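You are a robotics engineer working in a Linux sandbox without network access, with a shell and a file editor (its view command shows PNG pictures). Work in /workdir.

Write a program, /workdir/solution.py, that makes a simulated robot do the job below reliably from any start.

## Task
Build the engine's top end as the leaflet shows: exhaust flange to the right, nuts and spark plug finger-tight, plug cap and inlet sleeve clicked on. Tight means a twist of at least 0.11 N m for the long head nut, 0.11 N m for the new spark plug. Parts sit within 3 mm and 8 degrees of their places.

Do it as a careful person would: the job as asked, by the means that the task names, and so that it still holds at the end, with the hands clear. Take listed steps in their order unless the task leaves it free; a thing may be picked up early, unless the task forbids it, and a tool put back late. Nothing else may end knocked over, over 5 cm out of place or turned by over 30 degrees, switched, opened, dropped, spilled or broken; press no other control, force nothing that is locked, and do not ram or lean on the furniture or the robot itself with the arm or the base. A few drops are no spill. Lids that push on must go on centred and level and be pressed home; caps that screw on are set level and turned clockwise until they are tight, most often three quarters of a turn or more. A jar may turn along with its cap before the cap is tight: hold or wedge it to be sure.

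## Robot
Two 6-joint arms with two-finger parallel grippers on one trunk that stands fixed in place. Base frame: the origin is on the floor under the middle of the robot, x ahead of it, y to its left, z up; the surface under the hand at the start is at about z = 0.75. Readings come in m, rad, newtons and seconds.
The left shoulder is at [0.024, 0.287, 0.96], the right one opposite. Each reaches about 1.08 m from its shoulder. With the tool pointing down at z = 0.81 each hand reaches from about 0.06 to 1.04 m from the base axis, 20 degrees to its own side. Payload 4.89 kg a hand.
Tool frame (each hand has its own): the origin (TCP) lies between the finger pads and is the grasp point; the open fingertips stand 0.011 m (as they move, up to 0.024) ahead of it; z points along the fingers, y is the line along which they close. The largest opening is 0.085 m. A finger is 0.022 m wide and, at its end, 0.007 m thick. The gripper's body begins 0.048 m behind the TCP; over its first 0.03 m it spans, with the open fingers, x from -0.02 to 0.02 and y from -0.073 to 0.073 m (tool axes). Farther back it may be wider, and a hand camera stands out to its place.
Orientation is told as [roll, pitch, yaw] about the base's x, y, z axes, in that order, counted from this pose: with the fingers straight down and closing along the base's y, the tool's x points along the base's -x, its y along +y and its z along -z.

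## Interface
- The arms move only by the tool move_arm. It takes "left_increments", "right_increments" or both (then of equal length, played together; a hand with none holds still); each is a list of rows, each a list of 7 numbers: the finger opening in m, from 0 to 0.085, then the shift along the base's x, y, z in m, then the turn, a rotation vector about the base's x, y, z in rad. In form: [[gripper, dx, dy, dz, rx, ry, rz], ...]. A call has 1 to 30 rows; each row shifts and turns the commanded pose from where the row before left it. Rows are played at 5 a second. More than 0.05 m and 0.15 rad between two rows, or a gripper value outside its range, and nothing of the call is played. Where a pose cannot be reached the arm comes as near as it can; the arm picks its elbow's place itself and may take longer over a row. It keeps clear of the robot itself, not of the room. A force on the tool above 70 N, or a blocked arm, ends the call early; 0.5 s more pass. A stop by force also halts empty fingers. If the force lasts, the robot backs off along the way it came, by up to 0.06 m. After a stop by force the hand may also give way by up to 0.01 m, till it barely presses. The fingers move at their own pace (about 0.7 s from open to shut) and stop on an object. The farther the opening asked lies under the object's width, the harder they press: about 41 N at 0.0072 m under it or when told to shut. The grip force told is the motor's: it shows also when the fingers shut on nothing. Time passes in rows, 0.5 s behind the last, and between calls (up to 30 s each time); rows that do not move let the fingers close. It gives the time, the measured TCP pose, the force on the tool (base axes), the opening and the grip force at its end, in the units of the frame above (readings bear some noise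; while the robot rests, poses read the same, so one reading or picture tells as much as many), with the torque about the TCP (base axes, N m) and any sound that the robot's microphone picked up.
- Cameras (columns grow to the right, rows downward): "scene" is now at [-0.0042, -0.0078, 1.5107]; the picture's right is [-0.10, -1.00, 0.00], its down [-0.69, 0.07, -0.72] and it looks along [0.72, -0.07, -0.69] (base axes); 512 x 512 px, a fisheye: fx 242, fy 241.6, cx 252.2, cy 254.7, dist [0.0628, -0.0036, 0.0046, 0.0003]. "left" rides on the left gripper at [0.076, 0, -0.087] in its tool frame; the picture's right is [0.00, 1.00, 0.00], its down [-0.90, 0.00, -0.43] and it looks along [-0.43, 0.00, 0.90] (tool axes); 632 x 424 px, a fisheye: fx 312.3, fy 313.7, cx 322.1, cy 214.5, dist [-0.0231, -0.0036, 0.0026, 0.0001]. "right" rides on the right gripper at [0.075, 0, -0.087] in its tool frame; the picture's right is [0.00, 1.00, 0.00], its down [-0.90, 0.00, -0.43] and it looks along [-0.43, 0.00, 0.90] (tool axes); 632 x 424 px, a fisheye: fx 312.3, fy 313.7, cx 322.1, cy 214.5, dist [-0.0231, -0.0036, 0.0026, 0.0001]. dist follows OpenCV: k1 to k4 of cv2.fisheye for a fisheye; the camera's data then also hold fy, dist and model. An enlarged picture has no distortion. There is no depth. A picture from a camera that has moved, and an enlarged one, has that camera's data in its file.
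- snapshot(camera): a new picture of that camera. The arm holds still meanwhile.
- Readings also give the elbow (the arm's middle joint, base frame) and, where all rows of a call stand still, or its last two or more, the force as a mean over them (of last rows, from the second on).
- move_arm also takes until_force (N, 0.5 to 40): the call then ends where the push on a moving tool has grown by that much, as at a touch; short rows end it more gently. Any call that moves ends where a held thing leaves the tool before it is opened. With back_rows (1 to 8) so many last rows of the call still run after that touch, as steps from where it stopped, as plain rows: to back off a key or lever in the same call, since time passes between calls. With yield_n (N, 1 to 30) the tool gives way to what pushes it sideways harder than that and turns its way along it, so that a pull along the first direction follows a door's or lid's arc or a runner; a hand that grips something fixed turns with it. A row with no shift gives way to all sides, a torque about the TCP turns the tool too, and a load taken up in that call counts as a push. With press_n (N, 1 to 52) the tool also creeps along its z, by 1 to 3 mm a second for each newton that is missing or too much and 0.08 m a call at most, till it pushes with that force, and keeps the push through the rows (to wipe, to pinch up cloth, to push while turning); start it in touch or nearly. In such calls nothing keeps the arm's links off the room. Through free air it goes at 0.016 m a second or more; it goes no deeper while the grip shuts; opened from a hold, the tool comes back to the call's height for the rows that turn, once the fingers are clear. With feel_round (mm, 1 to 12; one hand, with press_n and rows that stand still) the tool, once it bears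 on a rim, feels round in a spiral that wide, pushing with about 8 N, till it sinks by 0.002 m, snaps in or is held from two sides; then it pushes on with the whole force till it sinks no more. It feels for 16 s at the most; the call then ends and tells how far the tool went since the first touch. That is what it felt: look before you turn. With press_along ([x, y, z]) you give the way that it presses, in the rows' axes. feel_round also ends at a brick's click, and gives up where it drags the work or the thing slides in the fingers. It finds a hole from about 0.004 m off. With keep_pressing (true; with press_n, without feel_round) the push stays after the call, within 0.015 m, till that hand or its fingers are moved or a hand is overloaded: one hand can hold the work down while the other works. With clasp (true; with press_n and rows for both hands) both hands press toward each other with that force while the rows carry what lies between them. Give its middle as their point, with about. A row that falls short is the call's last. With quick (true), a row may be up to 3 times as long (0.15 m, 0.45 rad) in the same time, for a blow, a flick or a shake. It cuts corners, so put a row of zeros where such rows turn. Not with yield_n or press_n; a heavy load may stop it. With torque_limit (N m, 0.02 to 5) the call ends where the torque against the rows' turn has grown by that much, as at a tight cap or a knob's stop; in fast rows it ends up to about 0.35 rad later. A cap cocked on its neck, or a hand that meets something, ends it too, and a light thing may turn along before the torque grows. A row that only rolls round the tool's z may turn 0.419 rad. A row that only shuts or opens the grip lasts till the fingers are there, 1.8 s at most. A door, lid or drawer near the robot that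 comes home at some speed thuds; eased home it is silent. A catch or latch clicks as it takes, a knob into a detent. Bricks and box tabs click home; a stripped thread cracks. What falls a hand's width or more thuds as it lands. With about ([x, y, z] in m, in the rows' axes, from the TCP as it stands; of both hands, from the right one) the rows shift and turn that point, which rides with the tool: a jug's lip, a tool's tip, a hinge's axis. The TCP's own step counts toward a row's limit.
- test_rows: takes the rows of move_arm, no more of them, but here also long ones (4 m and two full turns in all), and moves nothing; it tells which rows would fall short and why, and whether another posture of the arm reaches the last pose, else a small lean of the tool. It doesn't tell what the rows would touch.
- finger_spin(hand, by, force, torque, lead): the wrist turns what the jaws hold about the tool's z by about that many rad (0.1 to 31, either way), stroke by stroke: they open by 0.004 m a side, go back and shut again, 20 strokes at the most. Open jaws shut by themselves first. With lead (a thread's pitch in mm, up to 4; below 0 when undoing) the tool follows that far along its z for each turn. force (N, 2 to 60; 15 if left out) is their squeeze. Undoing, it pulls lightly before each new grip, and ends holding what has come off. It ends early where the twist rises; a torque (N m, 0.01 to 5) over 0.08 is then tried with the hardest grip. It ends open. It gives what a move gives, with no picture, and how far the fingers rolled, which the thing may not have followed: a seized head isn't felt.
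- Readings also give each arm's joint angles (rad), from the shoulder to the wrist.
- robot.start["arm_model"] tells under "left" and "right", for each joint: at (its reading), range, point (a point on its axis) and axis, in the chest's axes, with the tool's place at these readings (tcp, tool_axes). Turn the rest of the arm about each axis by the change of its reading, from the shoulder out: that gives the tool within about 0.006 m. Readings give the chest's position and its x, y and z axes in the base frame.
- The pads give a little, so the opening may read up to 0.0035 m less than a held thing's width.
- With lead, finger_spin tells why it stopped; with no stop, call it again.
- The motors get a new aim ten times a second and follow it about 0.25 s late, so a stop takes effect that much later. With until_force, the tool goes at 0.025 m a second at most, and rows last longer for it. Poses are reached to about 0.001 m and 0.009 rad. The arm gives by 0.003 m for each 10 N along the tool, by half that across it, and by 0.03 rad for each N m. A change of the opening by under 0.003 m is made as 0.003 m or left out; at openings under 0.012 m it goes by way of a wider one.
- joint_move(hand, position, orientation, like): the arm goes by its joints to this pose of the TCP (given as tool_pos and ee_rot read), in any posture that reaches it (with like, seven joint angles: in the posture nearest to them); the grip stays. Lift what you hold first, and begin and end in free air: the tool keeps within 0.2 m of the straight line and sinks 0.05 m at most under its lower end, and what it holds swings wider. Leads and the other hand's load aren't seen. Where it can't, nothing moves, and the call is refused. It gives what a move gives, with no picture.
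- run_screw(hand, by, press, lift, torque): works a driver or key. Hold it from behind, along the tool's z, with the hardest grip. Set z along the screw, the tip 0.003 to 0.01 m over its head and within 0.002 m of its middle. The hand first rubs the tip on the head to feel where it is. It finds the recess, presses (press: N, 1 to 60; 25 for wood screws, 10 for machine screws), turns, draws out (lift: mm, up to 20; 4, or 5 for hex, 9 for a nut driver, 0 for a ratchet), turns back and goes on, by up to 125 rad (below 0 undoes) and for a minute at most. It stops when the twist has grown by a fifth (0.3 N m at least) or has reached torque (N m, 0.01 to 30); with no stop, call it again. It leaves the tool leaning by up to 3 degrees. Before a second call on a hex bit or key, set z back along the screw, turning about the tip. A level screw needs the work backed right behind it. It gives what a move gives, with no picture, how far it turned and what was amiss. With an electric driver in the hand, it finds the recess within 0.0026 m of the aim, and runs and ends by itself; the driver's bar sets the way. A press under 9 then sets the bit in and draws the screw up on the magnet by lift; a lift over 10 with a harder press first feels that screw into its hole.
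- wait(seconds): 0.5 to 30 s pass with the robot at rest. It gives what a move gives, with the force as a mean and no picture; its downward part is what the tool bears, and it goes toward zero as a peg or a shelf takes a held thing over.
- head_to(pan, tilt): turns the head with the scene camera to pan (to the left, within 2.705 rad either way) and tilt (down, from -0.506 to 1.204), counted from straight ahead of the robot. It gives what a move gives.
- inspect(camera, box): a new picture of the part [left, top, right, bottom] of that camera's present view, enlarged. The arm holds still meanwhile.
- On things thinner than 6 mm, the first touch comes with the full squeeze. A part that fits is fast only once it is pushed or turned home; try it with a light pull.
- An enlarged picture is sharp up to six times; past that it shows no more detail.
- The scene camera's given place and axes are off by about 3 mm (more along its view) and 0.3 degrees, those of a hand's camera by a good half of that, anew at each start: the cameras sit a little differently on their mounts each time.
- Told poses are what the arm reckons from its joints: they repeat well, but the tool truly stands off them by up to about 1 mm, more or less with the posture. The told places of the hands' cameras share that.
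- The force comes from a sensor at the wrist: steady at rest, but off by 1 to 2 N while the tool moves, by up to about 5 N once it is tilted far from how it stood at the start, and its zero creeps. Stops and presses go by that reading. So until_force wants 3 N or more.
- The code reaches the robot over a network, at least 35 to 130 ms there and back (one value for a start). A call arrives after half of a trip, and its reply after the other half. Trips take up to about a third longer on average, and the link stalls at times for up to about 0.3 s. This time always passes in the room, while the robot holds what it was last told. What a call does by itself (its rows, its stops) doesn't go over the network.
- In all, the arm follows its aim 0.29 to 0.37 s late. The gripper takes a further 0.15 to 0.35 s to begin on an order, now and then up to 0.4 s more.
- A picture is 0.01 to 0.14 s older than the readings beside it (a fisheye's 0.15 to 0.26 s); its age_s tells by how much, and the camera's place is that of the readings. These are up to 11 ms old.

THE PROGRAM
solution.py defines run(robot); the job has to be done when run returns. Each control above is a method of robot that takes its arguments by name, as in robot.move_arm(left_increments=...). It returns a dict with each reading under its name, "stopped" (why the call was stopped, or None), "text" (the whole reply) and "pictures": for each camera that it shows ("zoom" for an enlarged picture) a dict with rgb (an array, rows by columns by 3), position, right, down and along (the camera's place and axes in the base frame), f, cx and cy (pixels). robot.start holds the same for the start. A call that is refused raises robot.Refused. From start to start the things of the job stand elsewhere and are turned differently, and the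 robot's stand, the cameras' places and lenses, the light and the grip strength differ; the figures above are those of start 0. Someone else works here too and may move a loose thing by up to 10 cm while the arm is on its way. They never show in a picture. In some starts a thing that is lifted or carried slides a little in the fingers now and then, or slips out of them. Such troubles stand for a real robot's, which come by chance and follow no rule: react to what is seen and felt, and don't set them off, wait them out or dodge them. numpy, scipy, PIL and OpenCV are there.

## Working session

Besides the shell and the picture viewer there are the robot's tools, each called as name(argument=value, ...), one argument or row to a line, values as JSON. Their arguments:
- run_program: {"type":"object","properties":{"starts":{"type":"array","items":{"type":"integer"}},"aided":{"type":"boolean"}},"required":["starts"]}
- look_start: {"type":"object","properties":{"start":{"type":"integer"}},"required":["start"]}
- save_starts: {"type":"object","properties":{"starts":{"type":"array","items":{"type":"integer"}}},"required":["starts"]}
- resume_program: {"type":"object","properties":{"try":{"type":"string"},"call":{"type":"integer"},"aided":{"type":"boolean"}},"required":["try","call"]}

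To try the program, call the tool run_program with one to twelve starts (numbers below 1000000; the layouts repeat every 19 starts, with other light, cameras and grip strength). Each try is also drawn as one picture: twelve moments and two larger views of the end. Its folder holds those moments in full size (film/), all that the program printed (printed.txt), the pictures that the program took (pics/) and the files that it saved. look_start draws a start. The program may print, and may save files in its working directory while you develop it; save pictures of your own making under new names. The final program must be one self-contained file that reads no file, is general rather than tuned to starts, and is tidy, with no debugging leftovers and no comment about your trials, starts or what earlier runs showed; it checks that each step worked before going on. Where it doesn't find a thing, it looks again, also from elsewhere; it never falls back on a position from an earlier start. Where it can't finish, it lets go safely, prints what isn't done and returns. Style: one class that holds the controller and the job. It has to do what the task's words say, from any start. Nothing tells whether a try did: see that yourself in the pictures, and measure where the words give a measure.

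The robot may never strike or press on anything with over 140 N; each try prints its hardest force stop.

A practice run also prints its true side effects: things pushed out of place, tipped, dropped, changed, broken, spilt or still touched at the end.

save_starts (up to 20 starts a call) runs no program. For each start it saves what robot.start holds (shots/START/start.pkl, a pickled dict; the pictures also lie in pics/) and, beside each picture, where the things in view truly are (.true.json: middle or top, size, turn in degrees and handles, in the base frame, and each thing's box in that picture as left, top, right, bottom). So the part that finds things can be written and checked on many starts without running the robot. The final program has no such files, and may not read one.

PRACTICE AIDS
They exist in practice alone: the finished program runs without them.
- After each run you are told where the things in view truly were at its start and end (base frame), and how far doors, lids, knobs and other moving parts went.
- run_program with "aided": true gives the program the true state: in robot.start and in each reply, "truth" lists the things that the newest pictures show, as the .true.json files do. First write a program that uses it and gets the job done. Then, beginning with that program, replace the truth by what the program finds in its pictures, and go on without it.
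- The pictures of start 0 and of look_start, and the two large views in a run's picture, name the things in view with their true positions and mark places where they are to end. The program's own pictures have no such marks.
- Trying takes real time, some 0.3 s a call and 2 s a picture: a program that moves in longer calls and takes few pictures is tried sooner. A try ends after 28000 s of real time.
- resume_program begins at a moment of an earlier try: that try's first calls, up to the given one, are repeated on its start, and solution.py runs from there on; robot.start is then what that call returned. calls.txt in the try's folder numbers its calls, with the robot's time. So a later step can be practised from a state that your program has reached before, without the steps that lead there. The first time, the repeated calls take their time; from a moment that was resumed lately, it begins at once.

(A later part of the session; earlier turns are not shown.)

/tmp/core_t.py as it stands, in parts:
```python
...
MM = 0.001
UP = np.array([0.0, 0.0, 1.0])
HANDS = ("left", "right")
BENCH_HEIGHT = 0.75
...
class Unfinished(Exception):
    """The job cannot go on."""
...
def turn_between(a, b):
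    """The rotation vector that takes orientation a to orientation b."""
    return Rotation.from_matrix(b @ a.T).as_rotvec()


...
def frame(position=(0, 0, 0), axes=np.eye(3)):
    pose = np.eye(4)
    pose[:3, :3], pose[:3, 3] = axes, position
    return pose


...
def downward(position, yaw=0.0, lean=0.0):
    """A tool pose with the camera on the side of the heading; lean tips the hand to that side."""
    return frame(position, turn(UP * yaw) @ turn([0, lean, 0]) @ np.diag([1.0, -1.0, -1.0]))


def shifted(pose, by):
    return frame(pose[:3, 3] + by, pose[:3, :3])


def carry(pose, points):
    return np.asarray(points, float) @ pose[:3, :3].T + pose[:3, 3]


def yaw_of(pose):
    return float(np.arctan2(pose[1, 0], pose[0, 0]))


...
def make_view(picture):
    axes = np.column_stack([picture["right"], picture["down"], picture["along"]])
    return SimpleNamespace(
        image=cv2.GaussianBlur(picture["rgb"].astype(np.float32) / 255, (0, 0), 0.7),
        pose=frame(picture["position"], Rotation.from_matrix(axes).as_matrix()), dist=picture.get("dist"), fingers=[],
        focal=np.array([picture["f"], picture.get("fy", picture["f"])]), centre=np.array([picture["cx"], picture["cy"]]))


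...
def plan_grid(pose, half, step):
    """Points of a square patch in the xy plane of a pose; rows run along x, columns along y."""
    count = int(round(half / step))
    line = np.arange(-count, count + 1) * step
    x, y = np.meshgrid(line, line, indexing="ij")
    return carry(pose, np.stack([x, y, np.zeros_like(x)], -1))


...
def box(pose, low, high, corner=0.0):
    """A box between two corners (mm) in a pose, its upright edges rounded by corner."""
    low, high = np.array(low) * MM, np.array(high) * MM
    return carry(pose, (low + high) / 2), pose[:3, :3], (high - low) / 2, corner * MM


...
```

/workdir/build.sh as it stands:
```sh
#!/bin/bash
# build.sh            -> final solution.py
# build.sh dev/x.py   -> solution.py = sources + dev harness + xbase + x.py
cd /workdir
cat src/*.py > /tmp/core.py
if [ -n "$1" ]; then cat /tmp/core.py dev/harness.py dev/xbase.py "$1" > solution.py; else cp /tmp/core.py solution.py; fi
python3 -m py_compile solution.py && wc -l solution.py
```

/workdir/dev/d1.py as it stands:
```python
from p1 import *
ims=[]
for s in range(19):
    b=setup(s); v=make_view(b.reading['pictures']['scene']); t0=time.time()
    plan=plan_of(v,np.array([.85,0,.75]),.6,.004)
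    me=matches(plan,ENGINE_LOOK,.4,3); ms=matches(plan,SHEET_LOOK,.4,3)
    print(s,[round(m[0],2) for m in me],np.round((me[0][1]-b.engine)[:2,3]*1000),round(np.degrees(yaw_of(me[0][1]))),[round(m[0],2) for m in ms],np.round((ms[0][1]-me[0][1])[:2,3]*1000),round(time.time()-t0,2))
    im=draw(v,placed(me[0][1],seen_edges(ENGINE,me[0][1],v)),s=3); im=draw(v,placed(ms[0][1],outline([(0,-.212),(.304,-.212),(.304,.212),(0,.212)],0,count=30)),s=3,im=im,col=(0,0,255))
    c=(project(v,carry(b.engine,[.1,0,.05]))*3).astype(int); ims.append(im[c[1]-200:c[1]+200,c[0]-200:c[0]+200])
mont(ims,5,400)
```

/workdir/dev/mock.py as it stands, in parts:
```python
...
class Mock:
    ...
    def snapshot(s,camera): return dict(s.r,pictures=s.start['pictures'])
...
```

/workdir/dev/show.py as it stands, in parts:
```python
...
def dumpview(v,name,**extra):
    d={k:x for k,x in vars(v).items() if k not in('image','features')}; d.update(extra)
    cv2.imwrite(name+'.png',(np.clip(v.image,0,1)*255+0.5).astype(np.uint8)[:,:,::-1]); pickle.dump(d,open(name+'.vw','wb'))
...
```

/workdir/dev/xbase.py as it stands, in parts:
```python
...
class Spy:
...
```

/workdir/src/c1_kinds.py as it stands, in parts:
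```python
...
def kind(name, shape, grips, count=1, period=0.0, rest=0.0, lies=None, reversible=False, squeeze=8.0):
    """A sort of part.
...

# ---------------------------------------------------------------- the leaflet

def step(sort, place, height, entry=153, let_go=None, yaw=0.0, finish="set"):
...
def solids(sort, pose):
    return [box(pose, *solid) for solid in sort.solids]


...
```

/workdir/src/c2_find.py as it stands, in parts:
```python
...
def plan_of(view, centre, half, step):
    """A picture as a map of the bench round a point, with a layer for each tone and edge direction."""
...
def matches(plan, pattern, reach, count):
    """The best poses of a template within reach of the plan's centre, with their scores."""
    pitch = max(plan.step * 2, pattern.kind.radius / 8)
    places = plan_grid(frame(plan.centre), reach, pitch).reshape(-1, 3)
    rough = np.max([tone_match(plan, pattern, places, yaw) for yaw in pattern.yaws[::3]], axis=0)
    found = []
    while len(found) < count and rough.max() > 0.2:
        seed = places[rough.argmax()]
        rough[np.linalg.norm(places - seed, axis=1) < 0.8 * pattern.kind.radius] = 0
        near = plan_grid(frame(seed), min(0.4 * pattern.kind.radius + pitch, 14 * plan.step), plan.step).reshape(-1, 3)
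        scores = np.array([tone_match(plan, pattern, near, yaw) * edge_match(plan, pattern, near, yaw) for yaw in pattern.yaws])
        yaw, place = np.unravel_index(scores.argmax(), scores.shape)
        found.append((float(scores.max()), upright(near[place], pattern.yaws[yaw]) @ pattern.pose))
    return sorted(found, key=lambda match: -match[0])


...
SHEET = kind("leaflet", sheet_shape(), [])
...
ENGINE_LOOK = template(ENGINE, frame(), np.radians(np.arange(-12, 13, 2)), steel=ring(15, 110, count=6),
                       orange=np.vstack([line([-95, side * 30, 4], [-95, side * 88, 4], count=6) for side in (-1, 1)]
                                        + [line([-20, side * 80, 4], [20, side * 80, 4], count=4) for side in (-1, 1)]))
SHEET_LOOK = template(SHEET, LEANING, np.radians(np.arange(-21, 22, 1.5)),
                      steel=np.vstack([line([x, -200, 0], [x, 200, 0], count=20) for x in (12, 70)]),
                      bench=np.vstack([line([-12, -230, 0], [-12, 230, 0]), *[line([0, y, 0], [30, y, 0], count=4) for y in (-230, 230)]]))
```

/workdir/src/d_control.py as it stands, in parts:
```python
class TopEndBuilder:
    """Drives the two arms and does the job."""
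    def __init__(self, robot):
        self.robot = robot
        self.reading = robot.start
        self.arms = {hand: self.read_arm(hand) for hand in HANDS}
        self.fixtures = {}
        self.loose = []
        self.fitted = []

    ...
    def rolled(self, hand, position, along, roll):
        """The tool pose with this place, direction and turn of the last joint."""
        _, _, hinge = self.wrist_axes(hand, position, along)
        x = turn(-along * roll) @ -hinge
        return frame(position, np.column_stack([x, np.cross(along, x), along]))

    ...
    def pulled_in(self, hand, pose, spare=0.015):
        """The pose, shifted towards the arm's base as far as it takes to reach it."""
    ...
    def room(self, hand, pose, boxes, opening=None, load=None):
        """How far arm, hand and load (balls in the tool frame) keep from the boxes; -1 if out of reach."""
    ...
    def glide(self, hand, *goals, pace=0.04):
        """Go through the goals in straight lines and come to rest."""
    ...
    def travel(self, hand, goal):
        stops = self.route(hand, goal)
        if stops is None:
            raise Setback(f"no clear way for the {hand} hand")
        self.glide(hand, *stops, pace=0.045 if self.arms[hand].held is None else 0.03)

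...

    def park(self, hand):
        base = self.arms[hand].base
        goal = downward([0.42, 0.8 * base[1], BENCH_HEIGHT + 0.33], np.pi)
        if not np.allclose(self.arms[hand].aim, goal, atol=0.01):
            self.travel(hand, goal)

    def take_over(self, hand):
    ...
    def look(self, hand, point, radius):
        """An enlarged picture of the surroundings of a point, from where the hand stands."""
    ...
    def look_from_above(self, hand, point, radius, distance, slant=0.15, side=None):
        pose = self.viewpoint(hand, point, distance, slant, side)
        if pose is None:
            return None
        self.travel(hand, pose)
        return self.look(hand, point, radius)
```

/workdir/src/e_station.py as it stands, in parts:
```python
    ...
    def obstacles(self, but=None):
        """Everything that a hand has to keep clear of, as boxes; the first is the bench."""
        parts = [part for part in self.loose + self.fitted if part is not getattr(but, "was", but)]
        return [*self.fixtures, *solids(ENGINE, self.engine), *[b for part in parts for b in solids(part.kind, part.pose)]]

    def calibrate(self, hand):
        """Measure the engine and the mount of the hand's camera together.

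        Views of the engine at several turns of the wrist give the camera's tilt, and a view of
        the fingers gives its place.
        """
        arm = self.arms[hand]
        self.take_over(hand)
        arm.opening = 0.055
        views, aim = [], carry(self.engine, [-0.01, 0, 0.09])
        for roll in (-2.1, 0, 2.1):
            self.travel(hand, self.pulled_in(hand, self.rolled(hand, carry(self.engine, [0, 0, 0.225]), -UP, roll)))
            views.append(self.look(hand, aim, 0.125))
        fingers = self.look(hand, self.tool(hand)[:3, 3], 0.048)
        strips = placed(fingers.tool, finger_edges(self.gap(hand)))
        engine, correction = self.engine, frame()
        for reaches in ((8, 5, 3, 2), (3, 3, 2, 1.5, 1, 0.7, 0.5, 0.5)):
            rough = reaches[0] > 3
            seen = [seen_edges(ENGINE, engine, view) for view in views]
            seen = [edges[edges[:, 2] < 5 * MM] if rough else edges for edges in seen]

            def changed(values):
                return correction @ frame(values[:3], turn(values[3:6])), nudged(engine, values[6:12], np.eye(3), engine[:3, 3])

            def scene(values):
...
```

View /tmp/m.png

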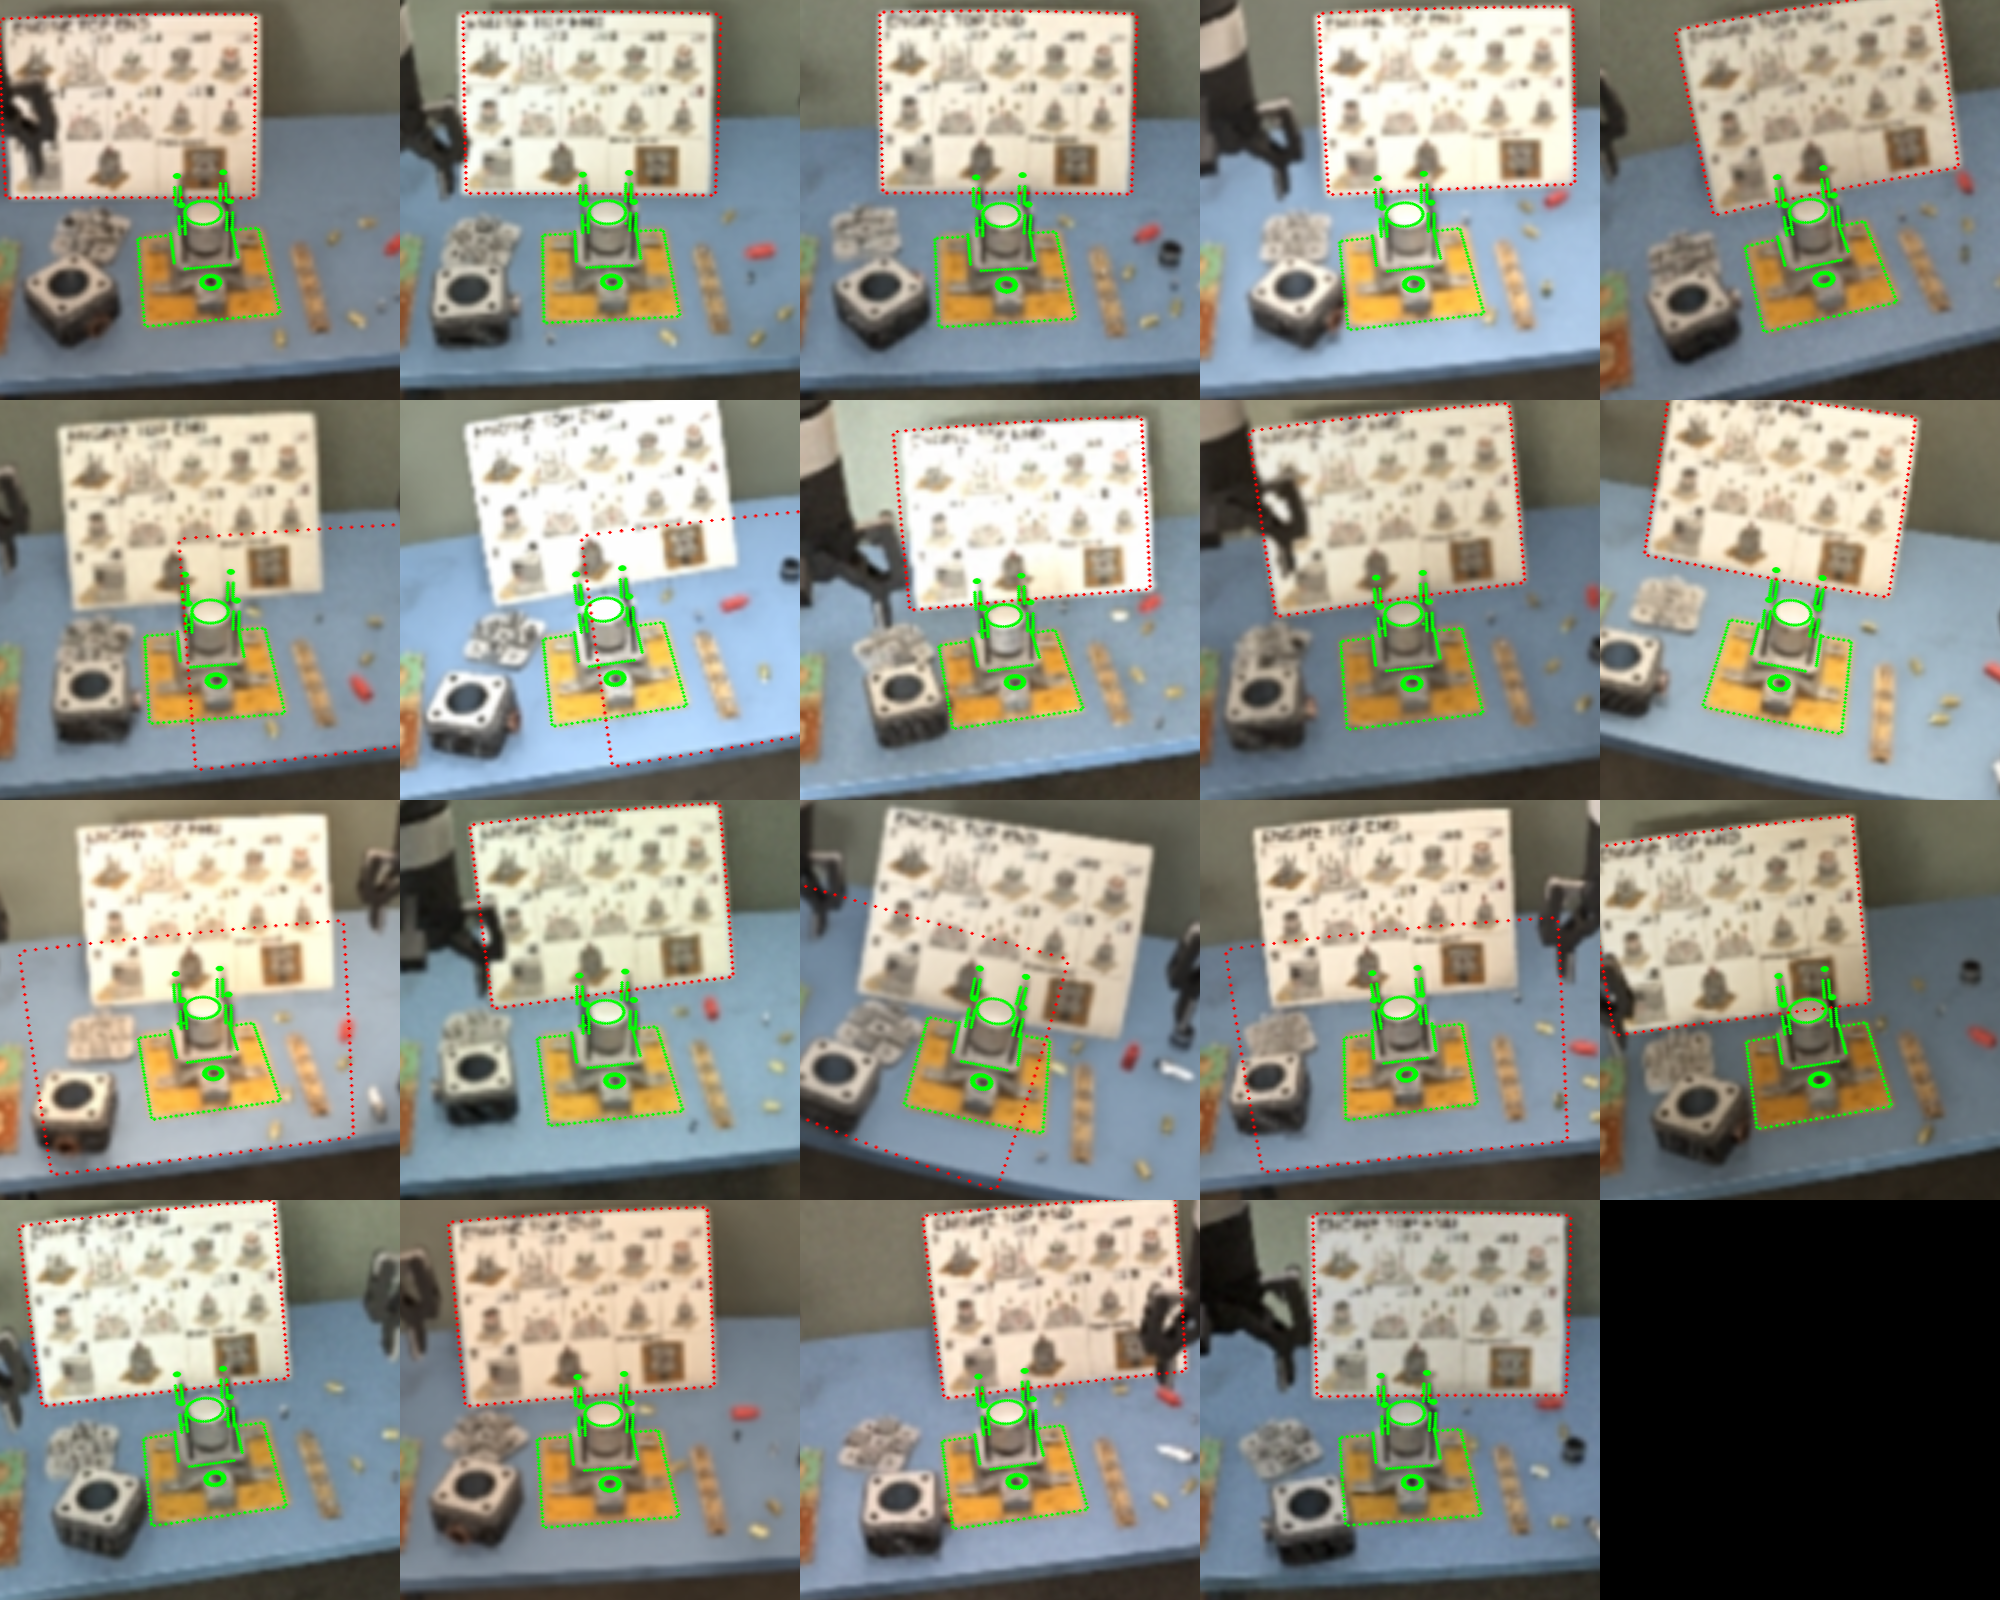

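```bash
cd /workdir && python3 - <<'E'
p='src/c2_find.py'; s=open(p).read()
s=s.replace("""    pitch = max(plan.step * 2, pattern.kind.radius / 8)
    places = plan_grid(frame(plan.centre), reach, pitch).reshape(-1, 3)
""","""    places = plan_grid(frame(plan.centre), reach, 3 * plan.step).reshape(-1, 3)
""").replace("min(0.4 * pattern.kind.radius + pitch, 14 * plan.step)","10 * plan.step")
open(p,'w').write(s)
p='src/e_station.py'; s=open(p).read()
s=s.replace('''    def calibrate(self, hand):''','''    def find_station(self):
        """Find the engine and the leaflet with the head's camera, and map the workplace round them."""
        for pan, tilt in [(None, None), (0, 0.75), (0.3, 0.75), (-0.3, 0.75), (0, 0.55)]:
            if pan is not None:
                for hand in HANDS:
                    self.glide(hand, self.parking(hand))
                self.robot.head_to(pan=pan, tilt=tilt)
            view = make_view(self.robot.snapshot(camera="scene")["pictures"]["scene"])
            engines = matches(plan_of(view, np.array([0.8, 0, BENCH_HEIGHT]), 0.6, 4 * MM), ENGINE_LOOK, 0.4, 4)
            if not engines or engines[0][0] < 0.2:
                continue
            engine = engines[0][1]
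            sheets = matches(plan_of(view, carry(engine, [0.22, 0, 0]), 0.6, 4 * MM), SHEET_LOOK, 0.22, 4)
            if sheets and sheets[0][0] > 0.25:
                self.sheet = shifted(sheets[0][1], -engine[:3, 3])
                return self.move_map(engine)
        raise Unfinished("the engine and its leaflet are not in sight")

    def move_map(self, engine):
        self.engine = engine
        self.fixtures = [box(engine, *corners) for corners in WORKPLACE] + solids(SHEET, shifted(self.sheet, engine[:3, 3]))

    def calibrate(self, hand):''')
s=s.replace('''        views, aim = [], carry(self.engine, [-0.01, 0, 0.09])
        for roll in (-2.1, 0, 2.1):
            self.travel(hand, self.pulled_in(hand, self.rolled(hand, carry(self.engine, [0, 0, 0.225]), -UP, roll)))
            views.append(self.look(hand, aim, 0.125))
''','''        views = []
        for roll in (-2.1, 0, 2.1):
            self.travel(hand, self.vantage(hand, roll))
            views.append(self.look(hand, carry(self.engine, [-0.01, 0, 0.09]), 0.125))
''')
s=s.replace('''        engine, correction = self.engine, frame()
''','''        found = matches(plan_of(views[1], self.engine[:3, 3], 0.2, 1.5 * MM), ENGINE_LOOK, 0.03, 1)
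        engine, correction = found[0][1] if found else self.engine, frame()
''')
s=s.replace('''    def calibrate(self, hand):''','''    def vantage(self, hand, roll):
        """A tool pose over the engine with this turn of the wrist, drawn back until it is clear."""
        for back in np.arange(0, 0.1, 0.01):
            pose = self.pulled_in(hand, self.rolled(hand, carry(self.engine, [-back, 0, 0.225]), -UP, roll))
            if self.room(hand, pose, self.obstacles()) > 0.025:
                break
        return pose

    def calibrate(self, hand):''')
open(p,'w').write(s)
p='src/d_control.py'; s=open(p).read()
s=s.replace('''    def park(self, hand):
        base = self.arms[hand].base
        goal = downward([0.42, 0.8 * base[1], BENCH_HEIGHT + 0.33], np.pi)
        if not np.allclose(self.arms[hand].aim, goal, atol=0.01):
            self.travel(hand, goal)
''','''    def parking(self, hand):
        return downward([0.42, 0.8 * self.arms[hand].base[1], BENCH_HEIGHT + 0.33], np.pi)

    def park(self, hand):
        if not np.allclose(self.arms[hand].aim, self.parking(hand), atol=0.01):
            self.travel(hand, self.parking(hand))
''').replace("        self.fixtures = {}\n","        self.engine = self.sheet = None\n        self.fixtures = []\n")
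open(p,'w').write(s)
p='src/c1_kinds.py'; s=open(p).read()
s=s.replace('''# ---------------------------------------------------------------- the leaflet
''','''# The bench, the walls, the shelves and the holders that are fixed beside the engine, in its frame.
GASKET_RACK = (-144, 290, 0), (85, 378, 3)
WASHER_RAIL = (-143, -156, 0), (35, -142, 12)
PLUG_BLOCK = (-134, -361, 0), (-94, -321, 20)
WORKPLACE = [((-192, -660, -50), (410, 452, 0)), ((-600, -775, -750), (600, -675, 1500)), ((430, -700, -750), (530, 1200, 1500)),
             ((-35, 460, -750), (450, 1500, 1500)), ((-144, 308, 0), (85, 316, 12)), ((-144, 352, 0), (85, 360, 12)),
             ((-143, -164, 0), (35, -134, 3)), GASKET_RACK, WASHER_RAIL, PLUG_BLOCK]


# ---------------------------------------------------------------- the leaflet
''').replace("SLEEVE]\n\n\n# The bench","SLEEVE]\n\n# The bench")
open(p,'w').write(s)
E
sed -i 's/plan=plan_of(v,np.array(\[.85,0,.75\]),.6,.004)/plan=plan_of(v,np.array([.8,0,.75]),.6,.004)/; s/ms=matches(plan,SHEET_LOOK,.4,3)/ms=matches(plan_of(v,carry(me[0][1],[.22,0,0]),.6,.004),SHEET_LOOK,.22,4)/' dev/d1.py; python3 dev/d1.py
cat > dev/x5.py <<'E'
class Y(X):
    def __init__(s,robot): TopEndBuilder.__init__(s,Spy(robot))
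def run(robot):
    x=Y(robot); x.find_station(); print('scene',x.engine[:3,3],yaw_of(x.engine),x.sheet[:3,3])
    n=0
    for h,ys in (('left',(.33,.17)),('right',(-.06,-.26,-.46))):
        q=x.calibrate(h); a=x.arms[h]; print('cal',h,round(q,2),a.engine[:3,3],round(yaw_of(a.engine),4),a.correction[:3,3]*1000,turn_between(np.eye(3),a.correction[:3,:3]))
        x.move_map(a.engine); a.opening=.085
        for i,y in enumerate(ys):
            for xx in (-.08,.10)[::(-1)**i]:
                p=carry(x.engine,[xx,y,0]); v=x.look_from_above(h,p,.16,.35,.22,np.pi)
                if v is None: print('no view',xx,y); continue
                n+=1; dumpview(v,f's{n:02d}',aim=p,engine=x.engine,sheet=x.sheet)
        if h=='left':
            v=x.look_from_above(h,carry(shifted(x.sheet,x.engine[:3,3]),[.24,.07,0]),.075,.3,.8,np.pi)
            if v: dumpview(v,'leaf')
    print('clock',x.reading['clock'])
E
./build.sh dev/x5.py; for s in 0 7 12 13; do python3 dev/runmock.py $s 2>&1 | tail -7 | cut -c1-200; done
```

```text
0 [0.42, 0.18, 0.17] [-2.  5.] 0 [0.66, 0.21, 0.18, 0.08] [188. 112.] 0.6
1 [0.42, 0.16, 0.1] [ 2. -3.] 0 [0.62, 0.12, 0.11, 0.11] [184.  16.] 0.79
2 [0.41, 0.18, 0.09] [-2.  5.] 0 [0.55, 0.14, 0.13, 0.1] [188. -20.] 0.8
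3 [0.33, 0.13, 0.07] [-2.  1.] 0 [0.46, 0.16, 0.08, 0.07] [188. -96.] 0.64
4 [0.39, 0.16, 0.12] [2. 3.] 0 [0.43, 0.14, 0.13, 0.12] [180. -76.] 0.98
5 [0.37, 0.14, 0.13] [2. 3.] 0 [0.4, 0.13, 0.11, 0.11] [164. -16.] 0.81
6 [0.3, 0.1, 0.09] [6. 1.] 0 [0.5, 0.2, 0.14, 0.11] [196. -36.] 0.7
7 [0.38, 0.12, 0.12] [-12.   7.] 0 [0.51, 0.19, 0.09, 0.06] [176. -68.] 0.77
8 [0.39, 0.15, 0.11] [2. 5.] 0 [0.51, 0.12, 0.12, 0.1] [172. -16.] 0.65
9 [0.35, 0.13, 0.08] [6. 9.] 0 [0.47, 0.16, 0.15, 0.15] [200.  60.] 0.64
10 [0.23, 0.11, 0.08] [8. 7.] 0 [0.28, 0.1, 0.09, 0.08] [168. -28.] 0.64
11 [0.37, 0.16, 0.08] [2. 3.] 0 [0.42, 0.16, 0.16, 0.11] [188. -44.] 0.72
12 [0.42, 0.17, 0.14] [ 6. 11.] 0 [0.36, 0.15, 0.15, 0.08] [108.   8.] 0.69
13 [0.39, 0.12, 0.1] [8. 1.] 0 [0.44, 0.17, 0.14, 0.11] [176.   8.] 0.68
14 [0.45, 0.17, 0.13] [2. 1.] 0 [0.5, 0.18, 0.13, 0.06] [144. 100.] 0.69
15 [0.4, 0.16, 0.11] [6. 1.] 0 [0.64, 0.2, 0.14, 0.11] [196.  44.] 0.68
16 [0.41, 0.18, 0.14] [-2.  5.] 0 [0.55, 0.17, 0.15, 0.12] [184.  -4.] 0.7
17 [0.4, 0.17, 0.09] [2. 1.] 0 [0.44, 0.23, 0.12, 0.08] [ 192. -136.] 0.69
18 [0.4, 0.14, 0.11] [2. 1.] 0 [0.48, 0.19, 0.15, 0.13] [172. -76.] 0.7
1313 solution.py
scene [ 0.772 -0.064  0.75 ] 0.0 [0.188 0.112 0.   ]
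cal left 0.0 [ 0.772 -0.064  0.75 ] 0.0 [0. 0. 0.] [0. 0. 0.]
cal right 0.0 [ 0.772 -0.064  0.75 ] 0.0 [0. 0. 0.] [0. 0. 0.]
clock 69.5
calls 19 clock 69.5
scene [ 0.812 -0.112  0.75 ] 0.0 [ 0.176 -0.068  0.   ]
cal left 0.0 [ 0.812 -0.112  0.75 ] 0.0 [0. 0. 0.] [0. 0. 0.]
cal right 0.0 [ 0.812 -0.112  0.75 ] 0.0 [0. 0. 0.] [0. 0. 0.]
clock 69.7
calls 19 clock 69.7
scene [ 0.78  -0.008  0.75 ] 0.0 [0.108 0.008 0.   ]
cal left 0.0 [ 0.78  -0.008  0.75 ] 0.0 [0. 0. 0.] [0. 0. 0.]
cal right 0.0 [ 0.78  -0.008  0.75 ] 0.0 [0. 0. 0.] [0. 0. 0.]
clock 68.89999999999999
calls 19 clock 68.89999999999999
scene [0.832 0.032 0.75 ] 0.0 [0.176 0.008 0.   ]
cal left 0.0 [0.832 0.032 0.75 ] 0.0 [0. 0. 0.] [0. 0. 0.]
cal right 0.0 [0.832 0.032 0.75 ] 0.0 [0. 0. 0.] [0. 0. 0.]
clock 67.30000000000001
calls 19 clock 67.30000000000001
```

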